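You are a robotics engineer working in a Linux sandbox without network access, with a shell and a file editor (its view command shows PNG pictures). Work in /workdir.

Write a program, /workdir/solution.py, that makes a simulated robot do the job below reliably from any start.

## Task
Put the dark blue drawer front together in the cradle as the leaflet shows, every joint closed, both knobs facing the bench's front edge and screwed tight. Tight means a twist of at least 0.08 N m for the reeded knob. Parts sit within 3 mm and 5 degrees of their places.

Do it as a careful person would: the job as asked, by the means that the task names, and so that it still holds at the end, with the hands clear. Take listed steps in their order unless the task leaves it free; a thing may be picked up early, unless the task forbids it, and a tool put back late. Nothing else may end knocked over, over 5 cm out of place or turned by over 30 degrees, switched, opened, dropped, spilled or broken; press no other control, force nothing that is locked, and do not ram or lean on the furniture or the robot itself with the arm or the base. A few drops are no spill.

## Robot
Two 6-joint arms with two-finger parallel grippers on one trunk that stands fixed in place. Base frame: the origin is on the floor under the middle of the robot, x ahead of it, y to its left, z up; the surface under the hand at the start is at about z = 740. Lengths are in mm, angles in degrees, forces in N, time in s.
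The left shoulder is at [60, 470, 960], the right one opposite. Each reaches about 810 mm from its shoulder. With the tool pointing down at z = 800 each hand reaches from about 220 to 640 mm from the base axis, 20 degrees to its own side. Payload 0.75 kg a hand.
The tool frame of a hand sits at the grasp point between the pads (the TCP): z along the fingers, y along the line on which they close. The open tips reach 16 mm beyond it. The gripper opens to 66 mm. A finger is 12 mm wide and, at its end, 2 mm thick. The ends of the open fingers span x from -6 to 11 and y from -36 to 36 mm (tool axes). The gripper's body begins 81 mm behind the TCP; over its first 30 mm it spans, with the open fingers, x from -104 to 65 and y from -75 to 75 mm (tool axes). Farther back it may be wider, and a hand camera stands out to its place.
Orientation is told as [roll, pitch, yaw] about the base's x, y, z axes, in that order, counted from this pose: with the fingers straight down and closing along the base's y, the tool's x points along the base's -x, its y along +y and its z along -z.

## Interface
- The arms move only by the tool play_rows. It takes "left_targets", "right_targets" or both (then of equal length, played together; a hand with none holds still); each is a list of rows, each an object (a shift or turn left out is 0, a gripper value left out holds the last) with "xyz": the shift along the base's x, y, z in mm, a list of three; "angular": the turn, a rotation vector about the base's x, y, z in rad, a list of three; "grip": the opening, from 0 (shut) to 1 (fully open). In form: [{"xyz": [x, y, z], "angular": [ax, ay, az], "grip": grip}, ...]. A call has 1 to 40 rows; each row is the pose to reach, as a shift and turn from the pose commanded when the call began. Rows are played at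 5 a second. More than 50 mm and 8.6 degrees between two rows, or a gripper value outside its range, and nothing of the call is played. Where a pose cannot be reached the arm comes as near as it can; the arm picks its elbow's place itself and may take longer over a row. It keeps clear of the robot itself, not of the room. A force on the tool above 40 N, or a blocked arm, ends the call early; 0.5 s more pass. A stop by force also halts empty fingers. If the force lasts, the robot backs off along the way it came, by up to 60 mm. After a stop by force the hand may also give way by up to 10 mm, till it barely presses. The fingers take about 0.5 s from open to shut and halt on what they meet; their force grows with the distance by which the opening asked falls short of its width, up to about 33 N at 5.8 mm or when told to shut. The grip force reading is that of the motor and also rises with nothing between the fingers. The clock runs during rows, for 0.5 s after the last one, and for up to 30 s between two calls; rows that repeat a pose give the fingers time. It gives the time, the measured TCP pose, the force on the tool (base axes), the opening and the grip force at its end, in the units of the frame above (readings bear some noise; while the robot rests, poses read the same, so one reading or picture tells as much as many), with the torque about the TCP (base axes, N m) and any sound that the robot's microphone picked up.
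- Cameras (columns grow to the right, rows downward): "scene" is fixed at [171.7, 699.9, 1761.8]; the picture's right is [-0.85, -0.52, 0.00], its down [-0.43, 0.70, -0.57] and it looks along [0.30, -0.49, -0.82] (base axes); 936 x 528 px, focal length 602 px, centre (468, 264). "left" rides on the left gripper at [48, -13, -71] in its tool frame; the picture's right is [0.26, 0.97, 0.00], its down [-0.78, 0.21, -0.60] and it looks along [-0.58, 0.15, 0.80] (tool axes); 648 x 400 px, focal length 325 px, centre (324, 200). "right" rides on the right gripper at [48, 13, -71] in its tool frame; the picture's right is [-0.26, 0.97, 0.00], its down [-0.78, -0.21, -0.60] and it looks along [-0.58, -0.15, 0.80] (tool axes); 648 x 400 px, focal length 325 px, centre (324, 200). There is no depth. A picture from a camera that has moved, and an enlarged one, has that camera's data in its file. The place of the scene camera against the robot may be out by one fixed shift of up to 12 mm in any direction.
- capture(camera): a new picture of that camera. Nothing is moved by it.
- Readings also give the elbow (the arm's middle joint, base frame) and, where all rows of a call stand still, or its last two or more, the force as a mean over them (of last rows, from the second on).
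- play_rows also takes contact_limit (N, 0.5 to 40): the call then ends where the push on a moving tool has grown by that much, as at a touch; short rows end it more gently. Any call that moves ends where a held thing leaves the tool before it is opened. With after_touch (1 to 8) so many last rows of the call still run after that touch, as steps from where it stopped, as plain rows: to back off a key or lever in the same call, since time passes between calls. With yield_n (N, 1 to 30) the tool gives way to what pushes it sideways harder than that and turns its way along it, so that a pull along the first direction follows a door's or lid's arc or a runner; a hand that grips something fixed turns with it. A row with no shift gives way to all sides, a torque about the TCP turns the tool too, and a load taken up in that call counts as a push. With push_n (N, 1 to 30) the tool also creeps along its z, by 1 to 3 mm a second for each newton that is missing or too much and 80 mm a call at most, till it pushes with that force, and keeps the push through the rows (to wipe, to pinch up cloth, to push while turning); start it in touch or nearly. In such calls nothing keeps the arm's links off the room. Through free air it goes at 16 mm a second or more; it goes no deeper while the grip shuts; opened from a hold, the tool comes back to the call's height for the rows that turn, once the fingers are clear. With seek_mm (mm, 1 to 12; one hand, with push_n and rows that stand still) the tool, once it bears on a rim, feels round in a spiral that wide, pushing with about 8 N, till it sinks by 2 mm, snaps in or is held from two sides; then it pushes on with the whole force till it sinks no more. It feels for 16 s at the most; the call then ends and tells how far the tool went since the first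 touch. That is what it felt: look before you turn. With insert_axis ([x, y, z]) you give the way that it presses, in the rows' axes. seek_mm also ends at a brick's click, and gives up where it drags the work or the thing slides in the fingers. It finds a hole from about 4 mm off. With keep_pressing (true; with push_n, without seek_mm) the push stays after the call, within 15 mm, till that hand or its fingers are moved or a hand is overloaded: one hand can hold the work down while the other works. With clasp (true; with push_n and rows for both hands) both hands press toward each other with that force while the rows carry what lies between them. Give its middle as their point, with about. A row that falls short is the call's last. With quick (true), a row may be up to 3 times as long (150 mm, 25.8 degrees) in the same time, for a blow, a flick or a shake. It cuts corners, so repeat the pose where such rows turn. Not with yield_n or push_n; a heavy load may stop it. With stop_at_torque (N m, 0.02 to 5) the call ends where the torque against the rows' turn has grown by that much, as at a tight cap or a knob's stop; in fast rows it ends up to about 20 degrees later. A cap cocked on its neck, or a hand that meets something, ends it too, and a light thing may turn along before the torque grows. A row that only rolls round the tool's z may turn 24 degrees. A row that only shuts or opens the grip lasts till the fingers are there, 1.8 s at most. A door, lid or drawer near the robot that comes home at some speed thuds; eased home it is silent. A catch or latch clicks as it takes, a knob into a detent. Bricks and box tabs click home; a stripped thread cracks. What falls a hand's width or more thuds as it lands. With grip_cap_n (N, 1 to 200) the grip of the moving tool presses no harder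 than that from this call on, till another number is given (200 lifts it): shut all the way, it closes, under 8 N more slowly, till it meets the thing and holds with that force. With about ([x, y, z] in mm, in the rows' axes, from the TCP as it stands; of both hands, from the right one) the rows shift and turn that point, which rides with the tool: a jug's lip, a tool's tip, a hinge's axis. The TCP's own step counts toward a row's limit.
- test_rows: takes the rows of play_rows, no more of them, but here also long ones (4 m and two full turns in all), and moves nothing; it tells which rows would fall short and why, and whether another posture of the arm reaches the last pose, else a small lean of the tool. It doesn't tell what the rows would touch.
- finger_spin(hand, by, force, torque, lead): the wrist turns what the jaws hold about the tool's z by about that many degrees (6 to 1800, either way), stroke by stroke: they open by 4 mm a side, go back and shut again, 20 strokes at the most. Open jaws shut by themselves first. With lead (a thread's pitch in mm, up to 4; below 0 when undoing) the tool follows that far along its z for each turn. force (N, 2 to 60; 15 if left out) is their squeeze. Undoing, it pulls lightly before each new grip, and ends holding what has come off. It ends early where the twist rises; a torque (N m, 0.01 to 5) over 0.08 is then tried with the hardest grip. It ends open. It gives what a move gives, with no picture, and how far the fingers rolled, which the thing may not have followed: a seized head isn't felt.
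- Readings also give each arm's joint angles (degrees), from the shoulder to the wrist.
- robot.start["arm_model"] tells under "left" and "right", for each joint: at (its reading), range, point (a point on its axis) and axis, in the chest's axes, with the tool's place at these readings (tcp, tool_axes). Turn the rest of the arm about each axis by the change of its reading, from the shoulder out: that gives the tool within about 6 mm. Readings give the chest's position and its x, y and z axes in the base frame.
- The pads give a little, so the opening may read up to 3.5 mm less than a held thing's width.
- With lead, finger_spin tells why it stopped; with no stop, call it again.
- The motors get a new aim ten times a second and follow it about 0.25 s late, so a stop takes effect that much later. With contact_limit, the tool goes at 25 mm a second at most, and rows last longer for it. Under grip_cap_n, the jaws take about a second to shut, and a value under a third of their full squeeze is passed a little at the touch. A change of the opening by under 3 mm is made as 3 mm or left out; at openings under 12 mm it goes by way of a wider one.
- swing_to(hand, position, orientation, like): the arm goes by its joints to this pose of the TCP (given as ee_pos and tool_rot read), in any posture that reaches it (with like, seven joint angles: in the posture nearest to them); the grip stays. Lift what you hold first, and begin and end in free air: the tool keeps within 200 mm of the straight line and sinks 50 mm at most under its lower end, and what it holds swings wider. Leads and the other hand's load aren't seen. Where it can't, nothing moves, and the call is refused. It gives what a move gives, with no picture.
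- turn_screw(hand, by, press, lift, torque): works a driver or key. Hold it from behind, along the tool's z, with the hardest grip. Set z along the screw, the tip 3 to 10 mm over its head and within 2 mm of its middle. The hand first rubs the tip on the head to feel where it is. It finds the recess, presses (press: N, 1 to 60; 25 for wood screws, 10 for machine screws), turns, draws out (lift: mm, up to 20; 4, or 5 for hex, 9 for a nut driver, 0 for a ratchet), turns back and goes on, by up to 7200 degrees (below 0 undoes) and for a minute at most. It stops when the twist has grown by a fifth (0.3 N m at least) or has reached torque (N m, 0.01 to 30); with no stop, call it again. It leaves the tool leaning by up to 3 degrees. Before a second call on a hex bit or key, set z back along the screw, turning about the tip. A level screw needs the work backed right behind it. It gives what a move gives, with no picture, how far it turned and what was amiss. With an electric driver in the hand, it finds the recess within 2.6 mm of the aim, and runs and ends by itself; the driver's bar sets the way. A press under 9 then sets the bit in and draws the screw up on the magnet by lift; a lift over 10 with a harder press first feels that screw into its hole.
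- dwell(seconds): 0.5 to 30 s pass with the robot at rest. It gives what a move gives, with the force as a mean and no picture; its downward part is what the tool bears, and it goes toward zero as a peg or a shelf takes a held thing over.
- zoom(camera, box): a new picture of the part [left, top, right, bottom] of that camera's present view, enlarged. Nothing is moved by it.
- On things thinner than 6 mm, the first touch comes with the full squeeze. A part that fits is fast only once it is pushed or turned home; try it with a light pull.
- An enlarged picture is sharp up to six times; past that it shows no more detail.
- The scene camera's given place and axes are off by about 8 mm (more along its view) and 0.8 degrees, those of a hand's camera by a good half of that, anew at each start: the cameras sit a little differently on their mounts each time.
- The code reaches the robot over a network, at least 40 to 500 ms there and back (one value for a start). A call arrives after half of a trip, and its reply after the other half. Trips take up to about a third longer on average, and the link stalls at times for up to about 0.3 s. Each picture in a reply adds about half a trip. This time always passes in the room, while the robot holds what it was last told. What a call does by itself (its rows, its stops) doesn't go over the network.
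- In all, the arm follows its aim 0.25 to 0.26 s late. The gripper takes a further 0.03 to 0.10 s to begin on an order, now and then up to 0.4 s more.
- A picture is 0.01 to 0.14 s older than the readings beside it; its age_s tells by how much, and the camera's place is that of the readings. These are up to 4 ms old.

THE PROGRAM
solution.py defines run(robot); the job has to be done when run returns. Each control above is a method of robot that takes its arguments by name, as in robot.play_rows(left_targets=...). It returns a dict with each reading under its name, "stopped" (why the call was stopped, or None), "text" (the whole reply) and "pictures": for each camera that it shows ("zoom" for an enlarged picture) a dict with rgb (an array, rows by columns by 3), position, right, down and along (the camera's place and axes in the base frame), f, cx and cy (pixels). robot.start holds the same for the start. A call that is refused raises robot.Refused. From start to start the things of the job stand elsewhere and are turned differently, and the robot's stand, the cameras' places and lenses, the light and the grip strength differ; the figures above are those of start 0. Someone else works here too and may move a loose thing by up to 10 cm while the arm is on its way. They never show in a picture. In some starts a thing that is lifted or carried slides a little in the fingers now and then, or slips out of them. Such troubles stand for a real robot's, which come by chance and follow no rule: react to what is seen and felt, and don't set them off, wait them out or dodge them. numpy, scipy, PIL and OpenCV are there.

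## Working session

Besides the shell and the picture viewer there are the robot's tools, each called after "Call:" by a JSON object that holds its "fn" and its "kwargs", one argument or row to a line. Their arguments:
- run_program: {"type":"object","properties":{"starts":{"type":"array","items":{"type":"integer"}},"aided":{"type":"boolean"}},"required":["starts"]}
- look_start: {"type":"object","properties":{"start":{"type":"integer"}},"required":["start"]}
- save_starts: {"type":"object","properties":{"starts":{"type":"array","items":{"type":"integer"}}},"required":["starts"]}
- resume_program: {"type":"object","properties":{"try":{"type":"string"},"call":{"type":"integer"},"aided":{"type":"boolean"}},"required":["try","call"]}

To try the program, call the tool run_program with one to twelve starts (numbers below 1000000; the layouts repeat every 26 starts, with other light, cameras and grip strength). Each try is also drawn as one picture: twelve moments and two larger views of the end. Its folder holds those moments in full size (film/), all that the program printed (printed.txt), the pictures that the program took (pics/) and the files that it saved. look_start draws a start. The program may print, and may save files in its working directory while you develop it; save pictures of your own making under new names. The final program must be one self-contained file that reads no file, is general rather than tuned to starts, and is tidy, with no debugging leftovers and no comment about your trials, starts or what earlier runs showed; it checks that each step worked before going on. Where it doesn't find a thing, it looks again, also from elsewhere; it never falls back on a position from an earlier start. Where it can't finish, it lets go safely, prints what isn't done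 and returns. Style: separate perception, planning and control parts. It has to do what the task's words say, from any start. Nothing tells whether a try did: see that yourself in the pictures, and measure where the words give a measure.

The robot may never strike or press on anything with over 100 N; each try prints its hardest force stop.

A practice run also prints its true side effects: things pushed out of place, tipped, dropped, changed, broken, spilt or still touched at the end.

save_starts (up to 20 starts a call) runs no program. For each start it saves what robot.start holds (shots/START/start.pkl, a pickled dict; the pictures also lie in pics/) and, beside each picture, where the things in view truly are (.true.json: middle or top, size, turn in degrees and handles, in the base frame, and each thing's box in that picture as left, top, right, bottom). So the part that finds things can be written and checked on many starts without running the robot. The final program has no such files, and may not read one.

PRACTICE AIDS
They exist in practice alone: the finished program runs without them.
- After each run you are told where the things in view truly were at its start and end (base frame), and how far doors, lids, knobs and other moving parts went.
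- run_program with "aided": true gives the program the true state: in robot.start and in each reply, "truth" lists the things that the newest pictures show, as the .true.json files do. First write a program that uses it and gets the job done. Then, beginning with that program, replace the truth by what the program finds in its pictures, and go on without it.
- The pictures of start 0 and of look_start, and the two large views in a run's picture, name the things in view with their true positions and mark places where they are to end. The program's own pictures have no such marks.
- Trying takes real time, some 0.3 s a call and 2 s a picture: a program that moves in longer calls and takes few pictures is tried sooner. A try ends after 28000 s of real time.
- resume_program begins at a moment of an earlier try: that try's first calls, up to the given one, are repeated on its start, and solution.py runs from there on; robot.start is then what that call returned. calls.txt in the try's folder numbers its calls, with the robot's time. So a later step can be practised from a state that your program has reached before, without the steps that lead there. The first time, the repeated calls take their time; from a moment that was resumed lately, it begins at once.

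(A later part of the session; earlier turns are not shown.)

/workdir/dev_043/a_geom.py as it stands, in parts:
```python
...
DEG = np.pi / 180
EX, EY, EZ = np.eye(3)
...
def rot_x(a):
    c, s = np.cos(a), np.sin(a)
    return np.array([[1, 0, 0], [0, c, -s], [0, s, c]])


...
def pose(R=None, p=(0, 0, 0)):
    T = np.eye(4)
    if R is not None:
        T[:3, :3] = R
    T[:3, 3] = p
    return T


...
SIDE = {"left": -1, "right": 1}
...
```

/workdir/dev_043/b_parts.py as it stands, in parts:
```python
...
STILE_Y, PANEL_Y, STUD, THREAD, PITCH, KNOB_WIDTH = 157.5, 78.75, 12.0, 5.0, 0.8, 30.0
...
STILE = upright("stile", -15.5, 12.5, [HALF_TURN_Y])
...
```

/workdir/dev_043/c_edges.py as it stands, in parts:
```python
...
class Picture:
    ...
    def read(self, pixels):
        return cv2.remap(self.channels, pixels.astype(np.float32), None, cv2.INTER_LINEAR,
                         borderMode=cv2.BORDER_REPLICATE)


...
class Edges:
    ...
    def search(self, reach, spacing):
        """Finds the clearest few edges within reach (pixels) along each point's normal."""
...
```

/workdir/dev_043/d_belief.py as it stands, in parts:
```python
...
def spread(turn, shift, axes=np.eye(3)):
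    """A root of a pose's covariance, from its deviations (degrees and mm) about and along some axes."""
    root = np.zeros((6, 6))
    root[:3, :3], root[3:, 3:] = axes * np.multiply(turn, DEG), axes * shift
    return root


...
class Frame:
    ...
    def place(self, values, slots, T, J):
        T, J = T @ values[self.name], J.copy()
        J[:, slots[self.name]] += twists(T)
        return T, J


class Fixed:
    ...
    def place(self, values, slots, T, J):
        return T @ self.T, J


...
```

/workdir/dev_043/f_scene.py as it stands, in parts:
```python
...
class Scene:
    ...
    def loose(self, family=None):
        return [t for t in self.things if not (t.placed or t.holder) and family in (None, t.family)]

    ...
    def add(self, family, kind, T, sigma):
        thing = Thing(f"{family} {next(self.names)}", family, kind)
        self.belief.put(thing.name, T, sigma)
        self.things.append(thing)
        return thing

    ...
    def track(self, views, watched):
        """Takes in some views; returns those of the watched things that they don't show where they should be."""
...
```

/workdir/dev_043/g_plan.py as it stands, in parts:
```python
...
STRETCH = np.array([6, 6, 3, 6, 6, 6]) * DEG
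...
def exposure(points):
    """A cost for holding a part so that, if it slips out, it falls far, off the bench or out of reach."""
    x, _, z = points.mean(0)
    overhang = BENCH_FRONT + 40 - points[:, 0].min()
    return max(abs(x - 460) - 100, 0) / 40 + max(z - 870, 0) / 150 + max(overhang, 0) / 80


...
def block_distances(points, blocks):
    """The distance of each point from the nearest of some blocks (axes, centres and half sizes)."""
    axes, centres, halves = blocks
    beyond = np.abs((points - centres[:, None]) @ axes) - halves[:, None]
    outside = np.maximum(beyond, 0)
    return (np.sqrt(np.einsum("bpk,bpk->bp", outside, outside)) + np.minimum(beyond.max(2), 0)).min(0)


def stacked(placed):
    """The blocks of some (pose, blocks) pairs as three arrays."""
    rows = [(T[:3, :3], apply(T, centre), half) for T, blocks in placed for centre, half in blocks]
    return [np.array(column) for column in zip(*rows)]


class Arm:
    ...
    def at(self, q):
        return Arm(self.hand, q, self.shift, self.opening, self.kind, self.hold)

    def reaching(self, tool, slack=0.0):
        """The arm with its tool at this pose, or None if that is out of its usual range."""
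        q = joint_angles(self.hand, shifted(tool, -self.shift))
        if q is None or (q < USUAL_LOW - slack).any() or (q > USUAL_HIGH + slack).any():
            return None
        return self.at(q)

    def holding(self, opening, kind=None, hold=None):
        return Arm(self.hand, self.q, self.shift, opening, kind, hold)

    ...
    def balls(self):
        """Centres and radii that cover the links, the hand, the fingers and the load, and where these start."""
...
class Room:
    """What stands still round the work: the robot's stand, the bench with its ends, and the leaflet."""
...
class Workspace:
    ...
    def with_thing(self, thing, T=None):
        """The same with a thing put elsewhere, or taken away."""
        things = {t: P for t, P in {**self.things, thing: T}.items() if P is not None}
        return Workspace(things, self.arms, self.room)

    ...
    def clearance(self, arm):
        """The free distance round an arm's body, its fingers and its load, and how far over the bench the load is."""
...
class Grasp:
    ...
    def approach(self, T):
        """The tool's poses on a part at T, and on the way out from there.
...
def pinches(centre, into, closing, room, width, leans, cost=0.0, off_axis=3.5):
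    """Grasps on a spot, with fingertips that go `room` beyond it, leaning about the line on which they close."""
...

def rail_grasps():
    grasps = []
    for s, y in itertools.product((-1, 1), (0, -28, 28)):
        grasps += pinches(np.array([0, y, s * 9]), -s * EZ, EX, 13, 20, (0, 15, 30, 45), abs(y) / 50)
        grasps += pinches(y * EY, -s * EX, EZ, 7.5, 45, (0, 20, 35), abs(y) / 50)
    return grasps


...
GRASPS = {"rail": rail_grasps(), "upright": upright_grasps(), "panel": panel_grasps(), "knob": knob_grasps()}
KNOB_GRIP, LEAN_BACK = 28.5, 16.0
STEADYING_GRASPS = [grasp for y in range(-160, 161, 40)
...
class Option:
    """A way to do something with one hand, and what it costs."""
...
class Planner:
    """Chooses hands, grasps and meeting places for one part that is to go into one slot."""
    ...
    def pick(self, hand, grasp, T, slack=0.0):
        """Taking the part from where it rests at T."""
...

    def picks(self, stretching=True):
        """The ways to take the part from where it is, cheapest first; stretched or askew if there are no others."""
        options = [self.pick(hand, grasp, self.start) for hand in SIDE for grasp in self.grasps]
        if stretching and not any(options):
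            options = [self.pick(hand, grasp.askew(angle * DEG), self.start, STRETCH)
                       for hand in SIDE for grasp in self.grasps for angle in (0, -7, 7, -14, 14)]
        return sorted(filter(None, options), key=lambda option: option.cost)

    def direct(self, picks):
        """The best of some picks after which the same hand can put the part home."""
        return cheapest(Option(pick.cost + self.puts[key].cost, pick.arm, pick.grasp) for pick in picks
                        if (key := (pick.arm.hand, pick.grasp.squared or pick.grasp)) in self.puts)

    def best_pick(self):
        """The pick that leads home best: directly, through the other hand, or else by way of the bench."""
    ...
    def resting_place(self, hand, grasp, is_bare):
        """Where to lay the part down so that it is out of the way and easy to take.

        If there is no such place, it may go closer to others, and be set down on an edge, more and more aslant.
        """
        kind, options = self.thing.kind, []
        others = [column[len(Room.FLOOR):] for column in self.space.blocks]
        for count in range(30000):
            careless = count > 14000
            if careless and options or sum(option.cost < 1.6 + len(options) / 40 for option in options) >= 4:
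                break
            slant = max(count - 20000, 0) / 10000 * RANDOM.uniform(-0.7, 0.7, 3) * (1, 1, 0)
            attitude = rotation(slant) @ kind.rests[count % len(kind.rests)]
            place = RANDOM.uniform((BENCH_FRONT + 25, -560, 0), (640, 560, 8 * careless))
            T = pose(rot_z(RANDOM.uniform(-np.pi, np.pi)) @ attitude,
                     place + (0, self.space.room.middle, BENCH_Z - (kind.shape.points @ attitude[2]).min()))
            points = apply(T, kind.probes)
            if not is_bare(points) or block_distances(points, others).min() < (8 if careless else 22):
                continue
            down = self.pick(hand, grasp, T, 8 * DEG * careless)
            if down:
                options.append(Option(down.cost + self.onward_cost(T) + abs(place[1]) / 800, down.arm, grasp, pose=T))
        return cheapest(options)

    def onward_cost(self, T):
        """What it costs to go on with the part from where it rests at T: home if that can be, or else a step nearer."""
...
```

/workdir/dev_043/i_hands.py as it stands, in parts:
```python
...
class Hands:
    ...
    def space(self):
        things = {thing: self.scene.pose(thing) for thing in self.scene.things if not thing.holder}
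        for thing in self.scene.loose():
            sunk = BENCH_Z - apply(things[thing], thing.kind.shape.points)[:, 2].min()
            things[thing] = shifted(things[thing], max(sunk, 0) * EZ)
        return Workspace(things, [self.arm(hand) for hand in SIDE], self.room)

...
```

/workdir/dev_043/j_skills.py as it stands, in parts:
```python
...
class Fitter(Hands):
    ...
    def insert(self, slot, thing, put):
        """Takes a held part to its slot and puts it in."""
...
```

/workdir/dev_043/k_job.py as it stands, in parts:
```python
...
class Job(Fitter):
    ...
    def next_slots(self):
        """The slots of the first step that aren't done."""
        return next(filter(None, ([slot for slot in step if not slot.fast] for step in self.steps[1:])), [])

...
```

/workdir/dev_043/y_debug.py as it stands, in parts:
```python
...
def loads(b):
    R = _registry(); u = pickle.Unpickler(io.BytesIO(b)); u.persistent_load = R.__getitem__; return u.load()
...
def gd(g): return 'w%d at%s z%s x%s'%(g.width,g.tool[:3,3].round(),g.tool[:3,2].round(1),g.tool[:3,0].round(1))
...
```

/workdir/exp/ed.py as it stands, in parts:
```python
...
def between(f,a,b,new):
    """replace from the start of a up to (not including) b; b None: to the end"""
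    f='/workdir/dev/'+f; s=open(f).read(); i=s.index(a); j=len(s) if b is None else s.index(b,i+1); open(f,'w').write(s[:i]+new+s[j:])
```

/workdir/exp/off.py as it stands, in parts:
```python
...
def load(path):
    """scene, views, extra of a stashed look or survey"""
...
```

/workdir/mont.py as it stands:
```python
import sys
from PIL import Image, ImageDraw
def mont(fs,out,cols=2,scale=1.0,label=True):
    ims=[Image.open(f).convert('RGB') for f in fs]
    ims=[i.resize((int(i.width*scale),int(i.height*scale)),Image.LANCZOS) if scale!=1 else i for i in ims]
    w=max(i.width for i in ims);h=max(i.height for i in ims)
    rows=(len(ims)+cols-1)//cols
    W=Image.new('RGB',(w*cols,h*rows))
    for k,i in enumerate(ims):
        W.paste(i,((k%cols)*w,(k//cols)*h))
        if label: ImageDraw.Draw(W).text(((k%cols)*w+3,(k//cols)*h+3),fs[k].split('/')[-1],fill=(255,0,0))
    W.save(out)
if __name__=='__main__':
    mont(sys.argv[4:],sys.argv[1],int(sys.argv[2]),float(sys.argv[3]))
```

View /tmp/a.png

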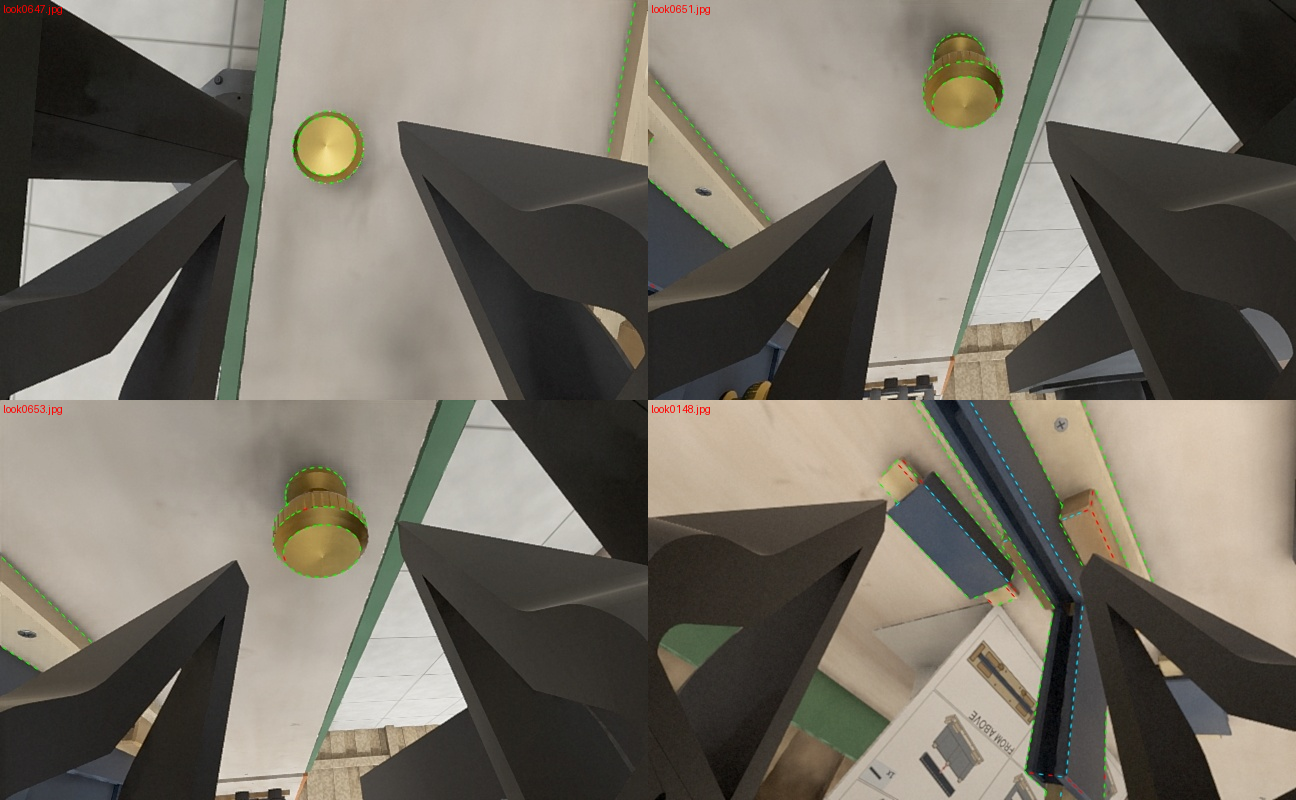

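```bash
cd /workdir; cat > exp/m1.py <<'E'
import sys; sys.path.insert(0,'/workdir/exp')
from off import *
job=loads(open('runs/043_start358/state0149_t242.80.pkl','rb').read())
S0,V,W=load('runs/043_start358/look0148.pkl'); S0.track(V,W); T=S0.pose(W[0])
S=job.scene; t=S.add('upright',STILE,T,spread(1,1))
sp=job.space()
print(S.pose(t)); print(job.leaflet, job.room.margins, job.room.placed[1][0])
P=Planner(sp,t,job.next_slots()[1]); print(len(P.picks()))
for hand in SIDE:
    for g in P.grasps:
        arm=P.arms[hand].holding(g.opening); tools=g.approach(P.start)
        ar=[arm.reaching(x,STRETCH) for x in tools]
        if all(ar):
            s=P.space.with_thing(t,P.start)
            a=ar[0]; c,r,st=a.balls; who=[]
            for nm,bl in [('leaf',stacked(job.room.placed[1:]))]+[(x.name,stacked([(Tx,x.kind.blocks)])) for x,Tx in s.things.items()]:
                d=min((block_distances(a.balls[0],bl)-r)[:st[2]].min() for a in ar)
                if d<7 and nm!=t.name: who.append('%s %.0f'%(nm,d))
            print(hand,gd(g),np.min([s.clearance(a) for a in ar],0)[:2],(ar[0].q/DEG).round(),who)
E
python3 exp/m1.py | cut -c1-220; python3 mont.py /tmp/a.png 2 1 runs/043_start358/pics/*scene*.png 2>/dev/null; ls runs/043_start358/pics | tail -22
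```

```text
[[  0.     0.99   0.11 555.86]
 [  0.     0.11  -0.99  87.38]
 [ -1.     0.    -0.   749.14]
 [  0.     0.     0.     1.  ]]
[[  0.88   0.     0.47 566.25]
 [  0.     1.     0.   379.  ]
 [ -0.47   0.     0.88 740.  ]
 [  0.     0.     0.     1.  ]] 0 [[  0.88   0.     0.47 583.91]
 [  0.     1.     0.   379.  ]
 [ -0.47   0.     0.88 730.61]
 [  0.     0.     0.     1.  ]]
188_left.json
188_left.png
190_left.json
190_left.png
195_scene.json
195_scene.png
196_left.json
196_left.png
197_right.json
197_right.png
200_left.json
200_left.png
201_right.json
201_right.png
204_scene.json
204_scene.png
205_left.json
205_left.png
206_right.json
206_right.png
208_left.json
208_left.pngTraceback (most recent call last):
  File "/workdir/exp/m1.py", line 8, in <module>
    P=Planner(sp,t,job.next_slots()[1]); print(len(P.picks()))
                   ~~~~~~~~~~~~~~~~^^^
IndexError: list index out of range
```

```bash
cd /workdir; sed -i 's/job.next_slots()\[1\]/job.next_slots()[0]/' exp/m1.py; python3 exp/m1.py | cut -c1-220 | tail -n +8; python3 mont.py /tmp/a.png 2 1 runs/043_start358/pics/195_scene.png runs/043_start358/pics/196_left.png runs/043_start358/pics/205_left.png runs/043_start358/pics/208_left.png
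```

```text
 [  0.     0.     0.     1.  ]] 0 [[  0.88   0.     0.47 583.91]
 [  0.     1.     0.   379.  ]
 [ -0.47   0.     0.88 730.61]
 [  0.     0.     0.     1.  ]]
0
left w45 at[-7.  0. -8.] z[0.9 0.  0.5] x[-0.5  0.   0.9] [-16.58  -0.78] [ 31.  60.  55.  27.  51. 113.] ['leaf -3', 'rail 11 1', 'cradle 27 -1', 'upright 48 -17']
left w45 at[-8.  0. -6.] z[1.  0.  0.3] x[-0.3  0.   1. ] [-3.49 -0.4 ] [ 34.  66.  39.  12.  65. 126.] ['cradle 27 -0', 'upright 48 -3']
left w45 at[-6.  0. -9.] z[0.8 0.  0.6] x[-0.6  0.   0.8] [-19.07  -7.87] [27. 58. 64. 49. 44. 91.] ['leaf -12', 'rail 11 0', 'cradle 27 -8', 'upright 48 -19']
left w45 at[-11.   0.  -1.] z[0.9 0.  0.5] x[ 0.5  0.  -0.9] [-15.91  -0.36] [ 31.  61.  53.  27.  52. -66.] ['leaf 2', 'rail 11 2', 'cradle 27 -0', 'upright 48 -16']
left w45 at[-10.   0.   1.] z[1.  0.  0.3] x[ 0.3  0.  -1. ] [2.87 0.06] [ 34.  68.  36.  12.  67. -53.] ['cradle 27 0', 'upright 48 3']
left w45 at[-10.   0.  -4.] z[0.8 0.  0.6] x[ 0.6  0.  -0.8] [-18.51  -4.6 ] [ 28.  58.  63.  49.  45. -87.] ['leaf -10', 'rail 11 0', 'cradle 27 -4', 'upright 48 -19']
left w45 at[ -7.  -0. -26.] z[0.9 0.  0.5] x[-0.5  0.   0.9] [-18.56  -7.85] [ 29.  58.  60.  28.  50. 110.] ['leaf -8', 'rail 11 -1', 'cradle 27 -3', 'upright 48 -19']
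left w45 at[ -8.  -0. -24.] z[1.  0.  0.3] x[-0.3  0.   1. ] [-15.98  -4.06] [ 33.  62.  47.  13.  62. 124.] ['leaf -4', 'rail 11 5', 'cradle 27 -2', 'upright 48 -16']
left w45 at[ -6.  -0. -27.] z[0.8 0.  0.6] x[-0.6  0.   0.8] [-20.27 -13.41] [26. 56. 68. 51. 44. 88.] ['leaf -13', 'rail 11 -2', 'cradle 27 -8', 'upright 48 -20']
left w45 at[-11.  -0. -19.] z[0.9 0.  0.5] x[ 0.5  0.  -0.9] [-17.9   -7.25] [ 30.  58.  58.  28.  51. -69.] ['leaf -7', 'rail 11 -0', 'cradle 27 -2', 'upright 48 -18']
left w45 at[-10.  -0. -17.] z[1.  0.  0.3] x[ 0.3  0.  -1. ] [-12.95  -1.85] [ 33.  63.  44.  13.  63. -55.] ['leaf 1', 'rail 11 6', 'cradle 27 -2', 'upright 48 -13']
left w45 at[-10.  -0. -22.] z[0.8 0.  0.6] x[ 0.6  0.  -0.8] [-20.5  -12.31] [ 26.  56.  67.  50.  44. -91.] ['leaf -12', 'rail 11 -1', 'cradle 27 -4', 'upright 48 -20']
left w45 at[-7.  0. 10.] z[0.9 0.  0.5] x[-0.5  0.   0.9] [-8.82  0.59] [ 32.  63.  49.  26.  54. 116.] ['rail 11 3', 'cradle 27 1', 'upright 48 -9']
left w45 at[-6.  0.  9.] z[0.8 0.  0.6] x[-0.6  0.   0.8] [-17.09  -6.24] [29. 60. 60. 47. 45. 95.] ['leaf -7', 'rail 11 2', 'cradle 27 -6', 'upright 48 -17']
left w45 at[-11.   0.  17.] z[0.9 0.  0.5] x[ 0.5  0.  -0.9] [-3.26  2.57] [ 33.  64.  46.  25.  55. -63.] ['rail 11 3', 'cradle 27 3', 'upright 48 -3']
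left w45 at[-10.   0.  14.] z[0.8 0.  0.6] x[ 0.6  0.  -0.8] [-16.53  -3.75] [ 29.  60.  59.  47.  45. -83.] ['leaf -2', 'rail 11 2', 'cradle 27 -4', 'upright 48 -17']
left w20 at[ -0.  -6. -31.] z[0.  0.6 0.8] x[ 0.   0.8 -0.6] [-67.49 -38.68] [ 32.  66.  94. 168.  70.  94.] ['rail 8 -3', 'rail 11 -24', 'cradle 27 -41', 'upright 48 -24', 'upright 73 -27']
left w20 at[ -0.  -3. -27.] z[0.  0.9 0.3] x[ 0.   0.3 -0.9] [-67.73 -38.83] [  47.   68.   87. -144.   69.   75.] ['rail 8 -47', 'rail 11 -21', 'cradle 27 -33', 'upright 48 -21']
left w20 at[ -0.  -0. -36.] z[0.  0.6 0.8] x[ 0.  -0.8  0.6] [-67.46 -38.65] [ 31.  66.  93. 167.  70. -86.] ['rail 11 -19', 'cradle 27 -36', 'upright 48 -19', 'upright 73 -33']
left w20 at[ -0.  -1. -34.] z[0.  0.9 0.3] x[ 0.  -0.3  0.9] [-67.7 -38.8] [  46.   67.   88. -145.   70. -104.] ['rail 8 -45', 'rail 11 -22', 'cradle 27 -34', 'upright 48 -22', 'upright 73 -32']
```

View /tmp/a.png

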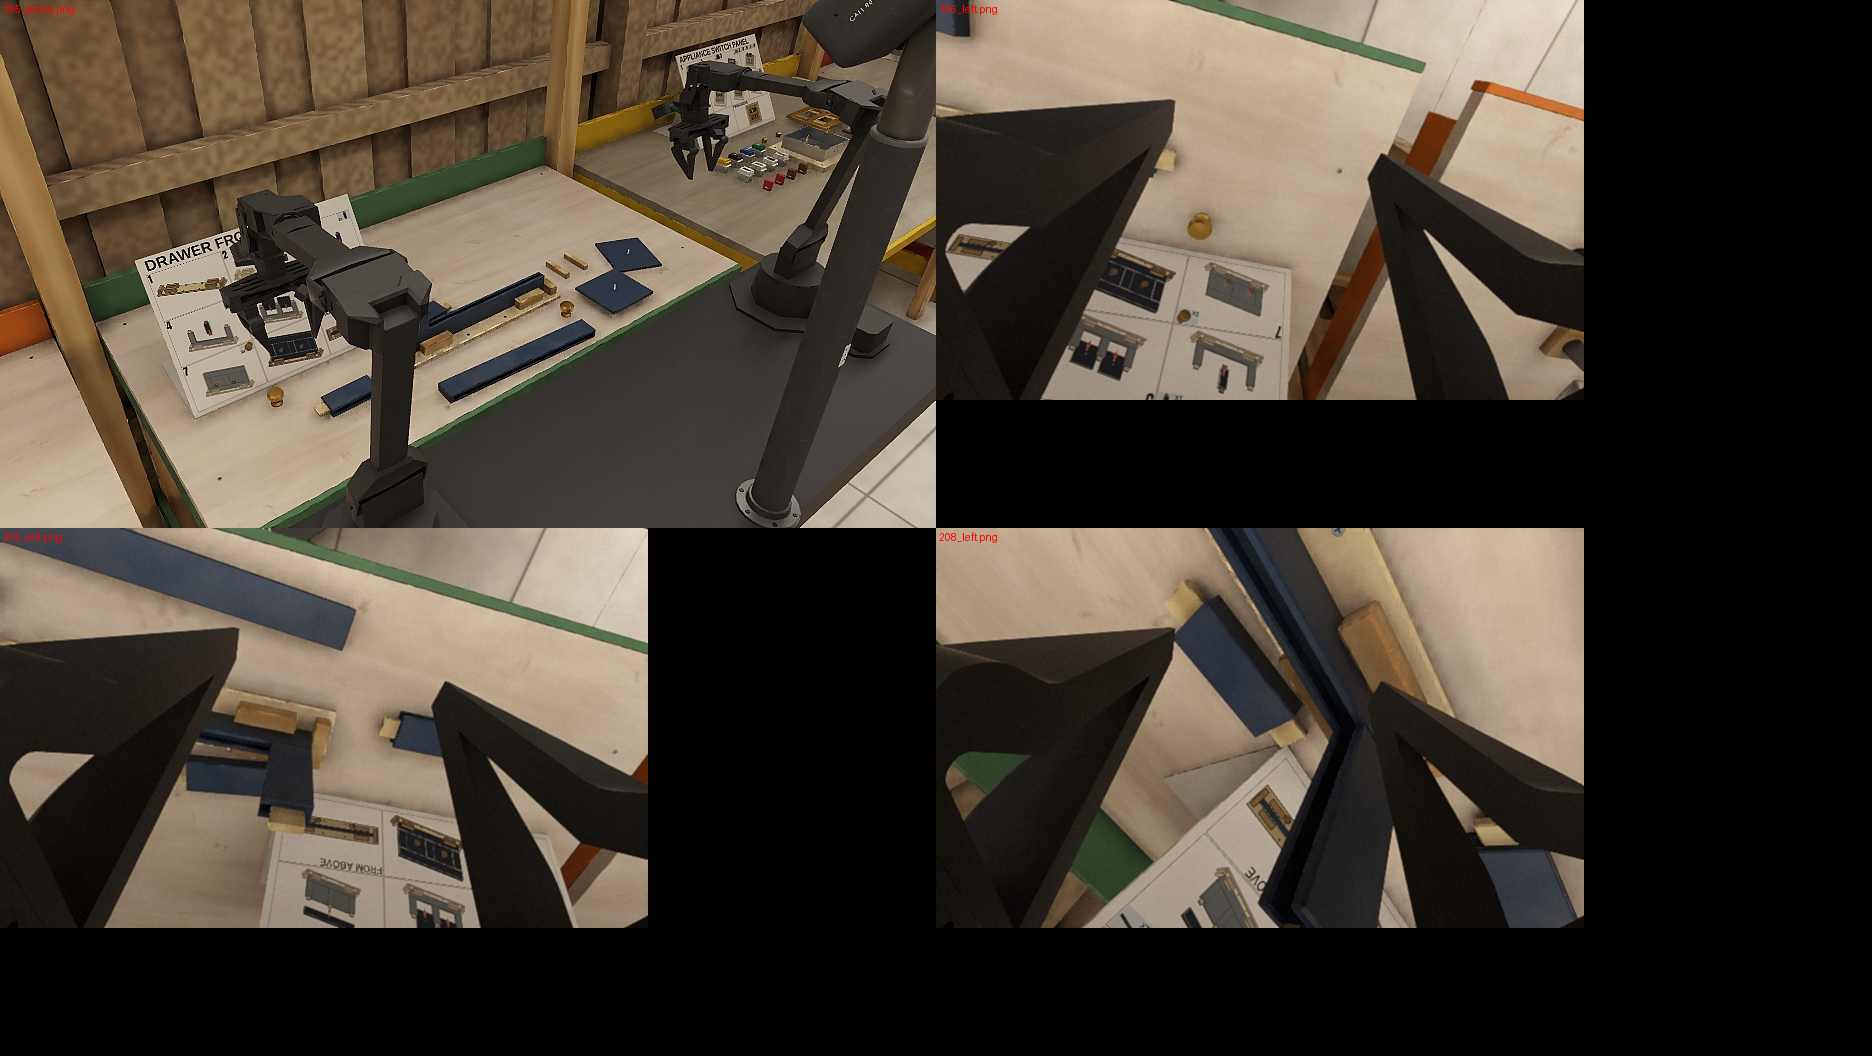

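```bash
cd /workdir; for s in 357 361 367 374; do echo == $s; grep -B6 -A3 "SETBACK" runs/043_start$s/log.txt | cut -c1-230; done
```

```text
== 357
[11 10] MOUNT left True [ 3.5  3.4 -5.6] [-0.3 -0.1  0.2]
[11 10] MOUNT right True [ 1.7  2.  -5.6] [ 0.3 -0.3  0.1]
[11 10] survey tied 8 of 8 ra12[319 118 751] ra17[385  93 763] mu28[402 407 750] mu35[328 433 751] mu40[482 394 749] kn46[437 605 740] pa54[ 394 -184  757] pa57[ 613 -118  742] cr61[471  90 740] kn65[ 398 -341  740] [] 11s
[13 33]     look rail 12 d0.9/0.4 158/163 110/110   
[15 38]     look upright 35 d0.9/0.0 72/77 3/70 17/69 11/67 14/74 11/65 16/70 5/53 6/44 LOST  
[15 38] SETBACK Lost("the upright isn't where it should be") ['take_stock', 'identify', 'expect']
[16 40] checkpoint
[30 60] survey tied 8 of 8 ra12[321 118 750] ra17[387  94 763] mu28[404 407 750] st40[483 394 749] kn46[439 605 740] pa54[ 396 -183  758] pa57[ 615 -118  743] cr61[473  90 740] kn65[ 400 -341  740] mu83[317 492 751] [] 4s
[32 69]     look upright 83 d0.6/0.3 41/41 55/64 54/62   
== 361
[347 517]     lift 2.1..2.5 aside 2.9 [-1.7  1.2  2.3] rot [0.1 0.8 0. ] lean -0.4 F [-0.  1. 13.]
[348 518]     lift -0.1..2.9 aside 8.0 [-4.5  1.3  1.3] rot [ 1.2  2.5 -0.5] lean -0.4 F [ 4.  8. 17.]
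[348 518]     lift -0.1..2.9 aside 8.0 [-4.5  1.3  1.3] rot [ 1.2  2.5 -0.5] lean -0.4 F [ 4.  8. 17.]
[350 518]     look panel 47 d0.0/0.0 70/76 2/15 7/12 6/22 5/11 1/12 7/12 1/29 3/14 0/18 4/9 7/34 2/18 1/60 1/6 9/29 3/9 2/54 0/7 73/87 LOST  
[350 518]     lift -1.8..1.2 aside 7.7 [-1.5  0.7 -0.6] rot [ 1.   5.  -0.6] lean -2.8 F [ 4.  8. 17.]
[350 518]     lift -1.8..1.2 aside 7.7 [-1.5  0.7 -0.6] rot [ 1.   5.  -0.6] lean -2.8 F [ 4.  8. 17.]
[351 525] SETBACK Lost("the panel isn't where it should be") ['fill', 'deliver', 'insert', 'fit', 'enter', 'look_at_joint', 'find', 'expect']
[352 526] checkpoint
[352 526] INSERT left panel right cost 0.6 q [ 68.  43.  56. -67.  56. 107.]
[354 528]     look panel 47 d1.0/8.0 7/80 8/87 3/9 33/73 65/73   
== 367
[218 345]     lift -1.7..-1.2 aside 2.5 [-1.6 -1.2 -1.4] rot [-0.2  0.1  0.3] lean -0.8 F [ 1.  4. 10.]
[223 351]     look panel 15 d2.2/0.4 165/187 34/35   
[223 351]     lift -1.1..-1.0 aside 1.9 [-0.3 -1.7 -1.1] rot [-0.  -0.1  0.3] lean 0.3 F 
[224 353] checkpoint
[224 353] PICK panel 18 right w5 at[-23.  -2.  -2.] z[0.9 0.3 0.3] x[ 0.5 -0.6 -0.6] cost 3.3 q [ 38.  49.  60. -17.  53.  33.] left panel
[226 362]     look panel 18 d0.0/0.0 0/0 1/69 6/66 25/67 3/66 3/76 9/70 5/72 22/73 2/63 LOST  
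[226 362] SETBACK Lost("the panel isn't where it should be") ['fill', 'pick', 'close_on', 'find', 'expect']
[227 364] checkpoint
[242 389] survey tied 8 of 8 ra7[341  61 749] ra10[473  89 775] pa15[472   9 845] cr22[473  89 740] mu32[472  89 847] st39[473 247 848] st45[473 -69 847] kn49[509 565 740] kn53[ 433 -418  739] pa68[ 650 -150  743] [] 2s
[243 394] checkpoint
== 374
[329 497]   ! play_rows None | right hand out of reach, approached as far as the arm can: row 2 (row 2: joint 6 at its end (1 is at the shoulder); short by 5.0 mm and 1.0 degrees)
[329 497]     lift 35.1..38.3 aside 0.8 [-0.1  1.9 36.7] rot [-1.4  0.6  0. ] lean -1.6 F [-4. -7.  3.]
[330 498]   ! play_rows None | right hand out of reach, approached as far as the arm can: row 1 (row 1: joint 6 at its end (1 is at the shoulder); short by 9.0 mm and 0.0 degrees)
[330 498]     lift 26.5..31.5 aside 2.2 [-0.2  0.4 28.9] rot [-2.1  0.8 -0.3] lean -1.6 F [-4. -7.  4.]
[330 498]     lift 26.5..31.5 aside 2.2 [-0.2  0.4 28.9] rot [-2.1  0.8 -0.3] lean -1.6 F [-4. -7.  4.]
[330 498]     lift 26.5..31.5 aside 2.2 [-0.2  0.4 28.9] rot [-2.1  0.8 -0.3] lean -1.6 F [-4. -7.  4.]
[331 502] SETBACK Setback("the right arm can't reach") ['fill', 'deliver', 'insert', 'fit', 'enter', 'push_home', 'push', 'press', 'line']
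[332 503] checkpoint
[332 503] INSERT left panel right cost 1.1 q [ 68.  46.  58. -84.  58. 129.]
[335 513]     look panel 45 d0.5/6.0 0/0 16/69 66/69   
--
[642 1030]   TRUE []
[643 1033] checkpoint
[643 1033] PICK knob 42 left w30 at[-30.  -3.   0.] z[ 0.9  0.3 -0. ] x[ 0.3 -0.9  0. ] cost 0.3 q [ 11.  30.  98. -18.  64. 132.] left knob
[646 1042]     look knob 42 d4.3/0.4 0/0 54/57   
[648 1044]     look knob 42 d0.3/0.4 0/0 62/63   
[652 1052]   ! play_rows stopped in row 6 (left hand): the held thing left the tool; the commanded pose is now the measured one | stopped in row 6 (left hand): the held thing left the tool; the commanded pose is now the measured o
[652 1052] SETBACK Lost("the knob isn't where it should be") ['fill', 'pick', 'glide', 'follow']
[653 1053] checkpoint
[667 1076] survey tied 8 of 8 ra8[470  -5 919] ra13[470  -4 775] st29[469 153 848] st36[ 472 -162  847] cr39[470  -5 740] pa45[470  74 846] pa48[471 -84 847] kn52[466 -83 845] mu60[469  -5 848] kn112[446 403 769] [] 4s
[668 1083] checkpoint
```

```bash
cd /workdir; python3 - <<'E'
import glob,re
for f in sorted(glob.glob('runs/0[2-4][0-9]_start*/log.txt')):
    L=open(f).read().split('\n')
    for i,l in enumerate(L):
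        if 'held thing left the tool' in l:
            prev=[x for x in L[:i] if re.search(r'\] (PICK|PASS|INSERT|LAY|TIGHTEN)',x)][-1:]
            sb=[x for x in L[i:i+3] if 'SETBACK' in x]
            sv=[x for x in L[:i] if 'survey tied' in x][-1:]; sn=[x for x in L[i:] if 'survey tied' in x][:1]
            if not(prev and sv and sn): continue
            names=lambda s:dict(re.findall(r'([a-z]{2}\d+)(\[[^\]]*\])',s))
            a,b=names(sv[0]),names(sn[0]); new={k:v for k,v in b.items() if k not in a}
            pk=[x for x in L[:i] if '] PICK' in x][-1]; n=pk.split()[4]
            was=[v for k,v in a.items() if k[2:]==n]
            end=[x for x in L if 'END' in x]
            print(f[5:-8],prev[0].split('] ',1)[1][:22],'row',re.search(r'row (\d+)',l)[1],'thud'*('thud' in l),sb[0].split("'")[-2] if sb else '',was,new,end[0][-22:] if end else '')
E
grep -h "LAY" runs/03[6-9]*/log.txt runs/04*/log.txt | cut -d']' -f2- | awk '{print $2,$4,$5,$6,$7,$8,$9,$10}' | sort | head -80
```

```text
026_start32 TIGHTEN right knob row 16   ['[ 605 -223  740]'] {'st34': '[470 -23 846]', 'st67': '[474 293 847]', 'ra85': '[577 137 750]'} END Not done: top rail
026_start32 TIGHTEN right knob row 16   ['[ 605 -223  740]'] {'st34': '[470 -23 846]', 'st67': '[474 293 847]', 'ra85': '[577 137 750]'} END Not done: top rail
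026_start32 TIGHTEN right knob row 16   ['[ 605 -223  740]'] {'st34': '[470 -23 846]', 'st67': '[474 293 847]', 'ra85': '[577 137 750]'} END Not done: top rail
026_start32 TIGHTEN right knob row 16   ['[ 605 -223  740]'] {'st34': '[470 -23 846]', 'st67': '[474 293 847]', 'ra85': '[577 137 750]'} END Not done: top rail
026_start36 INSERT muntin left cos row 6  follow ['[396 299 750]'] {'st44': '[472 151 847]', 'st50': '[ 477 -165  846]', 'mu68': '[416 295 750]'}  left knob, right knob
026_start36 INSERT muntin left cos row 7  follow ['[510 315 750]'] {'mu88': '[584 301 750]'}  left knob, right knob
026_start39 LAY knob 32 [317.2 212 row 4  follow ['[471 339 740]'] {'st72': '[477  56 847]', 'kn238': '[ 255 -653  751]'} ND Not done: left knob
028_start53 PICK upright 41 left w row 6  follow ['[337 392 750]'] {'st29': '[476 248 847]', 'mu61': '[339 392 750]'}  drawer front is done.
028_start54 LAY panel 31 [366.6 31 row 17  follow ['[529  -9 755]'] {'st18': '[ 484 -172  846]', 'st37': '[482 143 847]', 'pa70': '[371 315 742]', 'kn74': '[ 546 -444  740]'}  drawer front is done.
028_start65 INSERT left panel righ row 37 thud follow ['[ 573 -273  750]'] {'st69': '[474  53 847]'}  left knob, right knob
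029_start81 PICK panel 23 right w5 row 1   ['[ 582 -138  748]'] {'st46': '[478 249 847]', 'st52': '[480 -67 847]', 'pa63': '[ 593 -138  752]'}  drawer front is done.
029_start82 PICK panel 23 right w5 row 6  follow ['[ 342 -324  756]'] {'st73': '[ 476 -218  847]', 'pa88': '[ 343 -321  756]'}  drawer front is done.
029_start82 PICK rail 51 left w45  row 6  follow ['[359 -46 750]'] {'ra96': '[367 -45 749]'}  drawer front is done.
029_start82 PICK rail 96 left w45  row 6  follow ['[367 -45 749]'] {'ra104': '[369 -46 749]'}  drawer front is done.
029_start89 PICK upright 42 left w row 6  follow ['[509 424 750]'] {'st14': '[472 250 847]', 'mu58': '[507 424 750]'}  drawer front is done.
029_start98 INSERT left stile left row 3  follow ['[316 282 750]'] {}  left knob, right knob
030_start104 LAY panel 17 [ 564.9 - row 7  follow ['[567  -9 750]'] {'st46': '[319 384 751]', 'st52': '[496 386 749]', 'pa77': '[586 -90 743]'}  drawer front is done.
030_start104 INSERT right knob righ row 1  follow ['[ 455 -142  739]'] {'kn120': '[ 412 -185  769]'}  drawer front is done.
030_start129 PICK upright 51 left w row 5  follow ['[647 320 750]'] {'st45': '[528 243 848]', 'mu73': '[650 316 750]'}  drawer front is done.
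032_start164 PICK rail 31 right w20 row 6  follow ['[385 -28 763]'] {'st19': '[583 267 749]', 'st41': '[325 248 751]', 'ra66': '[387 -28 763]'}  drawer front is done.
032_start166 PICK rail 12 left w20  row 6  follow ['[399  30 763]'] {'st26': '[518 294 750]', 'st39': '[308 315 751]', 'ra75': '[399  31 763]'}  drawer front is done.
032_start166 PASS upright 39 w20 at row 9  follow ['[308 315 751]'] {'mu173': '[303 234 762]'}  drawer front is done.
032_start166 PICK knob 47 left w30  row 6  follow ['[456 445 741]'] {'st173': '[ 469 -169  847]', 'kn271': '[394 437 770]'}  drawer front is done.
032_start171 PICK upright 40 left w row 6  follow ['[396 403 751]'] {'st47': '[471 243 847]', 'st53': '[471 -72 847]', 'mu87': '[408 403 750]'}  drawer front is done.
032_start174 PICK panel 22 left w5  row 6  follow ['[616  58 743]'] {'st29': '[473 252 847]', 'st36': '[474 -64 847]', 'pa68': '[432 583 743]'}  drawer front is done.
033_start183 PICK panel 46 left w5  row 6  follow ['[496  73 756]'] {'st15': '[475 -67 847]', 'st50': '[476 249 847]', 'pa77': '[524 593 742]'}  drawer front is done.
033_start191 LAY knob 82 [313.5 -47 row 10  follow ['[ 449 -325  740]'] {'st44': '[475 299 846]', 'st51': '[475 -17 847]', 'kn119': '[ 422 -165  751]'} D Not done: right knob
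033_start199 INSERT left stile left row 29  follow ['[521 447 750]'] {'st38': '[315 388 750]', 'mu64': '[554 406 750]', 'kn68': '[434 534 740]'}  left knob, right knob
033_start200 PICK panel 44 left w5  row 5  follow ['[617  58 744]'] {'st25': '[473 -65 847]', 'st29': '[473 250 846]', 'pa63': '[393 642 744]'}  drawer front is done.
035_start199 PICK knob 173 left w30 row 6  follow ['[516 517 740]'] {'kn210': '[513 518 740]'}  drawer front is done.
036_start215 INSERT bottom rail lef row 1  follow ['[431   5 763]'] {'st73': '[349 386 751]', 'ra81': '[430   8 762]'}  drawer front is done.
036_start219 INSERT bottom rail lef row 5  follow ['[403 107 764]'] {'st36': '[507 429 749]', 'st41': '[326 419 750]', 'ra71': '[380  97 750]'}  drawer front is done.
037_start244 PICK rail 28 left w45  row 6  follow ['[320  28 750]'] {'st12': '[464 151 847]', 'st19': '[ 470 -164  847]', 'ra63': '[319  25 750]'}  drawer front is done.
039_start265 PICK panel 24 right w5 row 1   ['[ 548 -154  754]'] {'st56': '[476 247 848]', 'st74': '[476 -68 847]', 'pa103': '[ 542 -162  756]', 'kn106': '[ 583 -327  739]'}  drawer front is done.
039_start265 PASS rail 12 w20 at[   row 5  follow ['[330  60 751]'] {'ra114': '[335  49 750]'}  drawer front is done.
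040_start286 PICK rail 11 left w20  row 6  follow ['[394  98 764]'] {'st25': '[321 385 750]', 'st32': '[497 386 750]', 'ra72': '[396 101 763]'}  drawer front is done.
040_start286 PICK upright 39 left w row 5  follow ['[412 423 750]'] {'mu85': '[417 419 750]'}  drawer front is done.
040_start286 PICK rail 7 right w45  row 6  follow ['[314  98 750]'] {'ra98': '[313 102 750]'}  drawer front is done.
040_start288 INSERT left panel left row 9  follow ['[529  -8 754]'] {'st37': '[473 146 847]', 'st43': '[ 474 -169  847]', 'pa74': '[500 465 743]'}  drawer front is done.
041_start306 PICK rail 12 left w45  row 6  follow ['[328   8 750]'] {'st38': '[ 478 -162  847]', 'st52': '[476 154 847]', 'ra207': '[322   5 750]'}  drawer front is done.
041_start308 INSERT left panel left row 17  follow ['[606  62 743]'] {'st28': '[475 -64 847]', 'st63': '[473 251 847]', 'pa78': '[505 562 744]'}  drawer front is done.
041_start308 PICK panel 78 left w5  row 5  follow ['[505 562 744]'] {'pa87': '[501 566 745]'}  drawer front is done.
041_start309 PASS upright 19 w20 at row 8  follow ['[320 304 750]'] {'st12': '[471 148 847]', 'mu164': '[335 159 770]'}  drawer front is done.
041_start309 PICK panel 36 right w5 row 6  follow ['[ 369 -532  744]'] {'st164': '[ 475 -168  847]', 'pa259': '[ 371 -532  742]'}  drawer front is done.
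041_start317 PICK knob 39 left w30  row 5  follow ['[373 555 741]'] {'st78': '[479 -63 847]', 'kn130': '[368 558 740]'}  drawer front is done.
041_start319 PICK knob 29 left w30  row 6  follow ['[388 544 740]'] {'st43': '[ 519 -118  847]', 'st48': '[519 197 847]', 'kn112': '[442 556 769]'}  drawer front is done.
043_start358 PASS upright 53 w20 at row 10  follow ['[512 291 749]'] {'mu85': '[556  88 750]'}  left knob, right knob
043_start364 PICK knob 56 right w30 row 6 thud follow ['[ 458 -138  739]'] {'st26': '[469 -71 847]', 'st48': '[470 243 847]', 'kn361': '[ 440 -571  758]'} D Not done: right knob
043_start374 PICK knob 42 left w30  row 6  follow ['[461 453 740]'] {'kn112': '[446 403 769]'}  drawer front is done.
knob [ 387.2 -176. 740. ] cost 1.0
knob [ 387.2 -176.2 740. ] cost 0.9
knob [ 619.8 -419.2 740. ] cost 1.2
knob [307.8 -37.7 740. ] cost 1.4 
knob [312.2 -32. 740. ] cost 0.7 
knob [320. 7.1 740. ] cost 0.5 
knob [328.4 -4.3 740. ] cost 1.0 
panel [ 353.1 -345.5 744. ] cost 1.5
panel [ 372.6 -530.2 744. ] cost 0.9
panel [ 418.3 -470.2 744. ] cost 0.8
panel [ 418.3 -473.5 744. ] cost 0.8
panel [ 446.5 -507.6 744. ] cost 1.0
panel [ 446.5 -507.9 744. ] cost 1.0
panel [ 446.5 -508.4 744. ] cost 1.0
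panel [ 457.5 -491.5 744. ] cost 1.2
panel [ 468.9 -560.6 744. ] cost 0.9
panel [ 496.1 -514.3 744. ] cost 1.1
panel [ 496.1 -515.5 744. ] cost 1.1
panel [ 526.7 -343.9 744. ] cost 5.8
panel [ 532.3 -462.7 744. ] cost 1.3
panel [ 544.5 -327.3 744. ] cost 5.6
panel [ 551.2 -459. 744. ] cost 1.2
panel [ 552.4 -494.4 744. ] cost 0.9
panel [ 568.1 -519.7 744. ] cost 0.9
panel [ 568.1 -521.4 744. ] cost 0.9
panel [ 587.1 -349.2 744. ] cost 1.2
panel [ 608.6 -330.8 744. ] cost 6.0
panel [361.4 652.3 744. ] cost 1.2 
panel [362. 593.4 744. ] cost 1.2 
panel [364.2 623. 744. ] cost 1.2 
panel [371.3 636.6 744. ] cost 1.2 
panel [378.2 618.3 744. ] cost 1.2 
panel [378.2 620.9 744. ] cost 1.2 
panel [423.8 613.6 744. ] cost 1.1 
panel [430.1 616.9 744. ] cost 1.2 
panel [447.2 541.7 744. ] cost 1.1 
panel [483. 601.6 744. ] cost 1.1 
panel [484.3 588.4 744. ] cost 1.1 
panel [486.6 615.6 744. ] cost 1.2 
panel [495. 502. 744.] cost 1.2  
panel [496.3 600.3 744. ] cost 1.2 
panel [507. 620.6 744. ] cost 0.9 
panel [508.5 545.3 744. ] cost 1.2 
panel [514.1 621. 744. ] cost 0.9 
panel [521.5 607.5 744. ] cost 0.9 
panel [522.6 593.6 744. ] cost 0.9 
panel [542. 584.8 744. ] cost 0.7 
panel [542. 586.8 744. ] cost 0.7 
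panel [542. 586.9 744. ] cost 0.7 
panel [542. 587.7 744. ] cost 0.7 
panel [553.6 549.5 744. ] cost 1.3 
panel [560.7 584.4 744. ] cost 1.2 
panel [570.4 552.4 744. ] cost 1.3 
```

```bash
cd /workdir; python3 - <<'E'
import sys; sys.path.insert(0,'/workdir/exp'); from ed import *
between('g_plan.py','def rail_grasps():','KNOB_GRIP, LEAN_BACK','''def rail_grasps(spots=(0, -28, 28), leans=()):
    grasps = []
    for s, y in itertools.product((-1, 1), spots):
        grasps += pinches(np.array([0, y, s * 9]), -s * EZ, EX, 13, 20, (0, 15, 30, 45, *leans), abs(y) / 50)
        grasps += pinches(y * EY, -s * EX, EZ, 7.5, 45, (0, 20, 35, *leans), abs(y) / 50)
    return grasps


def upright_grasps(spots=(0, -18, 18), leans=()):
    grasps = []
    for s in (-1, 1):
        for z in spots:
            grasps += pinches(z * EZ, -s * EX, EY, 7.5, 45, (0, 15, 27, 40, *leans), abs(z) / 100)
        grasps += pinches(s * 30 * EZ, -s * EZ, EX, 12, 20, (0, 20, 40, 55, 70, *leans))
    return grasps


def panel_grasps(leans=()):
    grasps = []
    for turn in np.arange(0, 180, 22.5) * DEG:
        grasps += pinches(-11.4 * EX, EX, rot_x(turn) @ EY, 6.4, 5, (0, 15, 28, 40, 47, *leans))
    for s in (-1, 1):
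        grasps += pinches(s * 43 * EZ, -s * EZ, EX, 12, 8, (0, 20, 35, 50, *leans))
    return grasps


def knob_grasps(leans=()):
    """Grasps on the rim of the cap: from its top, from the side of the foot, and across a knob that has toppled."""
    grasps = pinches(-22 * EX, -EZ, EY, 9, KNOB_WIDTH, (0, 15, 30, *leans), 1, 0)
    for closing in (rot_x(turn * DEG) @ EY for turn in range(0, 180, 30)):
        grasps += pinches(-22 * EX, EX, closing, 9, KNOB_WIDTH, (0, 20, 35, 43, *leans), 0, 0)
        grasps += pinches(-21 * EX, -EX, closing, 6, KNOB_WIDTH, (0, 20, 35, *leans), 0.5, 0)
    return grasps


GRASPS = {"rail": rail_grasps(), "upright": upright_grasps(), "panel": panel_grasps(), "knob": knob_grasps()}
SPARE_GRASPS = {"rail": rail_grasps((-45, -14, 14, 45), (8, 26, 40)), "panel": panel_grasps((8, 21, 34)),
                "upright": upright_grasps(range(-36, 37, 9), (8, 21, 34)), "knob": knob_grasps((10, 27))}
''')
between('g_plan.py','    def picks(self, stretching=True):','    def direct(self, picks):','''    def picks(self, stretching=True):
        """The ways to take the part, cheapest first; stretched, askew or in a spare grasp if there are no others."""
        options = [self.pick(hand, grasp, self.start) for hand in SIDE for grasp in self.grasps]
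        for grasps in (self.grasps, SPARE_GRASPS[self.thing.family]):
            if stretching and not any(options):
                askew = [grasp.askew(angle * DEG) for grasp in grasps for angle in (0, -7, 7, -14, 14)]
                options = [self.pick(hand, grasp, self.start, STRETCH) for hand in SIDE for grasp in askew]
        return sorted(filter(None, options), key=lambda option: option.cost)

''')
sub('g_plan.py','''                options.append(Option(down.cost + self.onward_cost(T) + abs(place[1]) / 800, down.arm, grasp, pose=T))
''','''                cost = down.cost + self.onward_cost(T) + exposure(points) + abs(place[1]) / 800
                options.append(Option(cost, down.arm, grasp, pose=T))
''')
E
cat > exp/m1.py <<'E'
import sys; sys.path.insert(0,'/workdir/exp')
from off import *
job=loads(open('runs/043_start358/state0149_t242.80.pkl','rb').read())
S0,V,W=load('runs/043_start358/look0148.pkl'); S0.track(V,W); T=S0.pose(W[0])
S=job.scene; t=S.add('upright',STILE,T,spread(1,1)); job.room=Room(job.room.middle,job.leaflet)
sp=job.space()
t0=time.time(); P=Planner(sp,t,job.next_slots()[0]); ps=P.picks(); print(len(ps),time.time()-t0)
for p in ps[:10]: print(p.arm.hand,gd(p.grasp),'%.1f'%p.cost,(p.at.q/DEG).round(),P.space.with_thing(t,P.start).clearance(p.at)[:2])
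t0=time.time(); p=P.best_pick(); print(p and (p.cost,gd(p.grasp)),time.time()-t0)
job=loads(open('runs/043_start364/state0629_t1028.20.pkl' if 0 else glob.glob('runs/043_start364/state0629*')[0],'rb').read())
S=job.scene; t=S.loose('knob')[0]; slot=job.next_slots()[0]
P=Planner(job.space(),t,slot); p=P.best_pick(); print(p.cost,gd(p.grasp))
for k in range(5):
    t0=time.time(); o=Planner(job.space(),t,slot).resting_place(p.arm.hand,p.grasp,job.is_bare); print(o.pose[:3,3],o.cost,time.time()-t0)
E
python3 exp/m1.py
```

```text
0 1.0630152225494385
None 0.9868860244750977
6.4291145870375646 w30 at[-29.  -4.  -2.] z[0.8 0.5 0.3] x[-0.6  0.7  0.4]
[ 352.69 -105.21  740.  ] 1.7064544007345013 1.8511004447937012
[ 466.68 -284.33  740.  ] 1.73121193906631 1.9534626007080078
[ 460.51 -210.66  740.  ] 1.6350278298654963 1.795370101928711
[ 494.44 -420.71  740.  ] 1.8299704788064102 2.199082851409912
[ 468.23 -276.87  740.  ] 1.6501699344413865 1.8982455730438232
```

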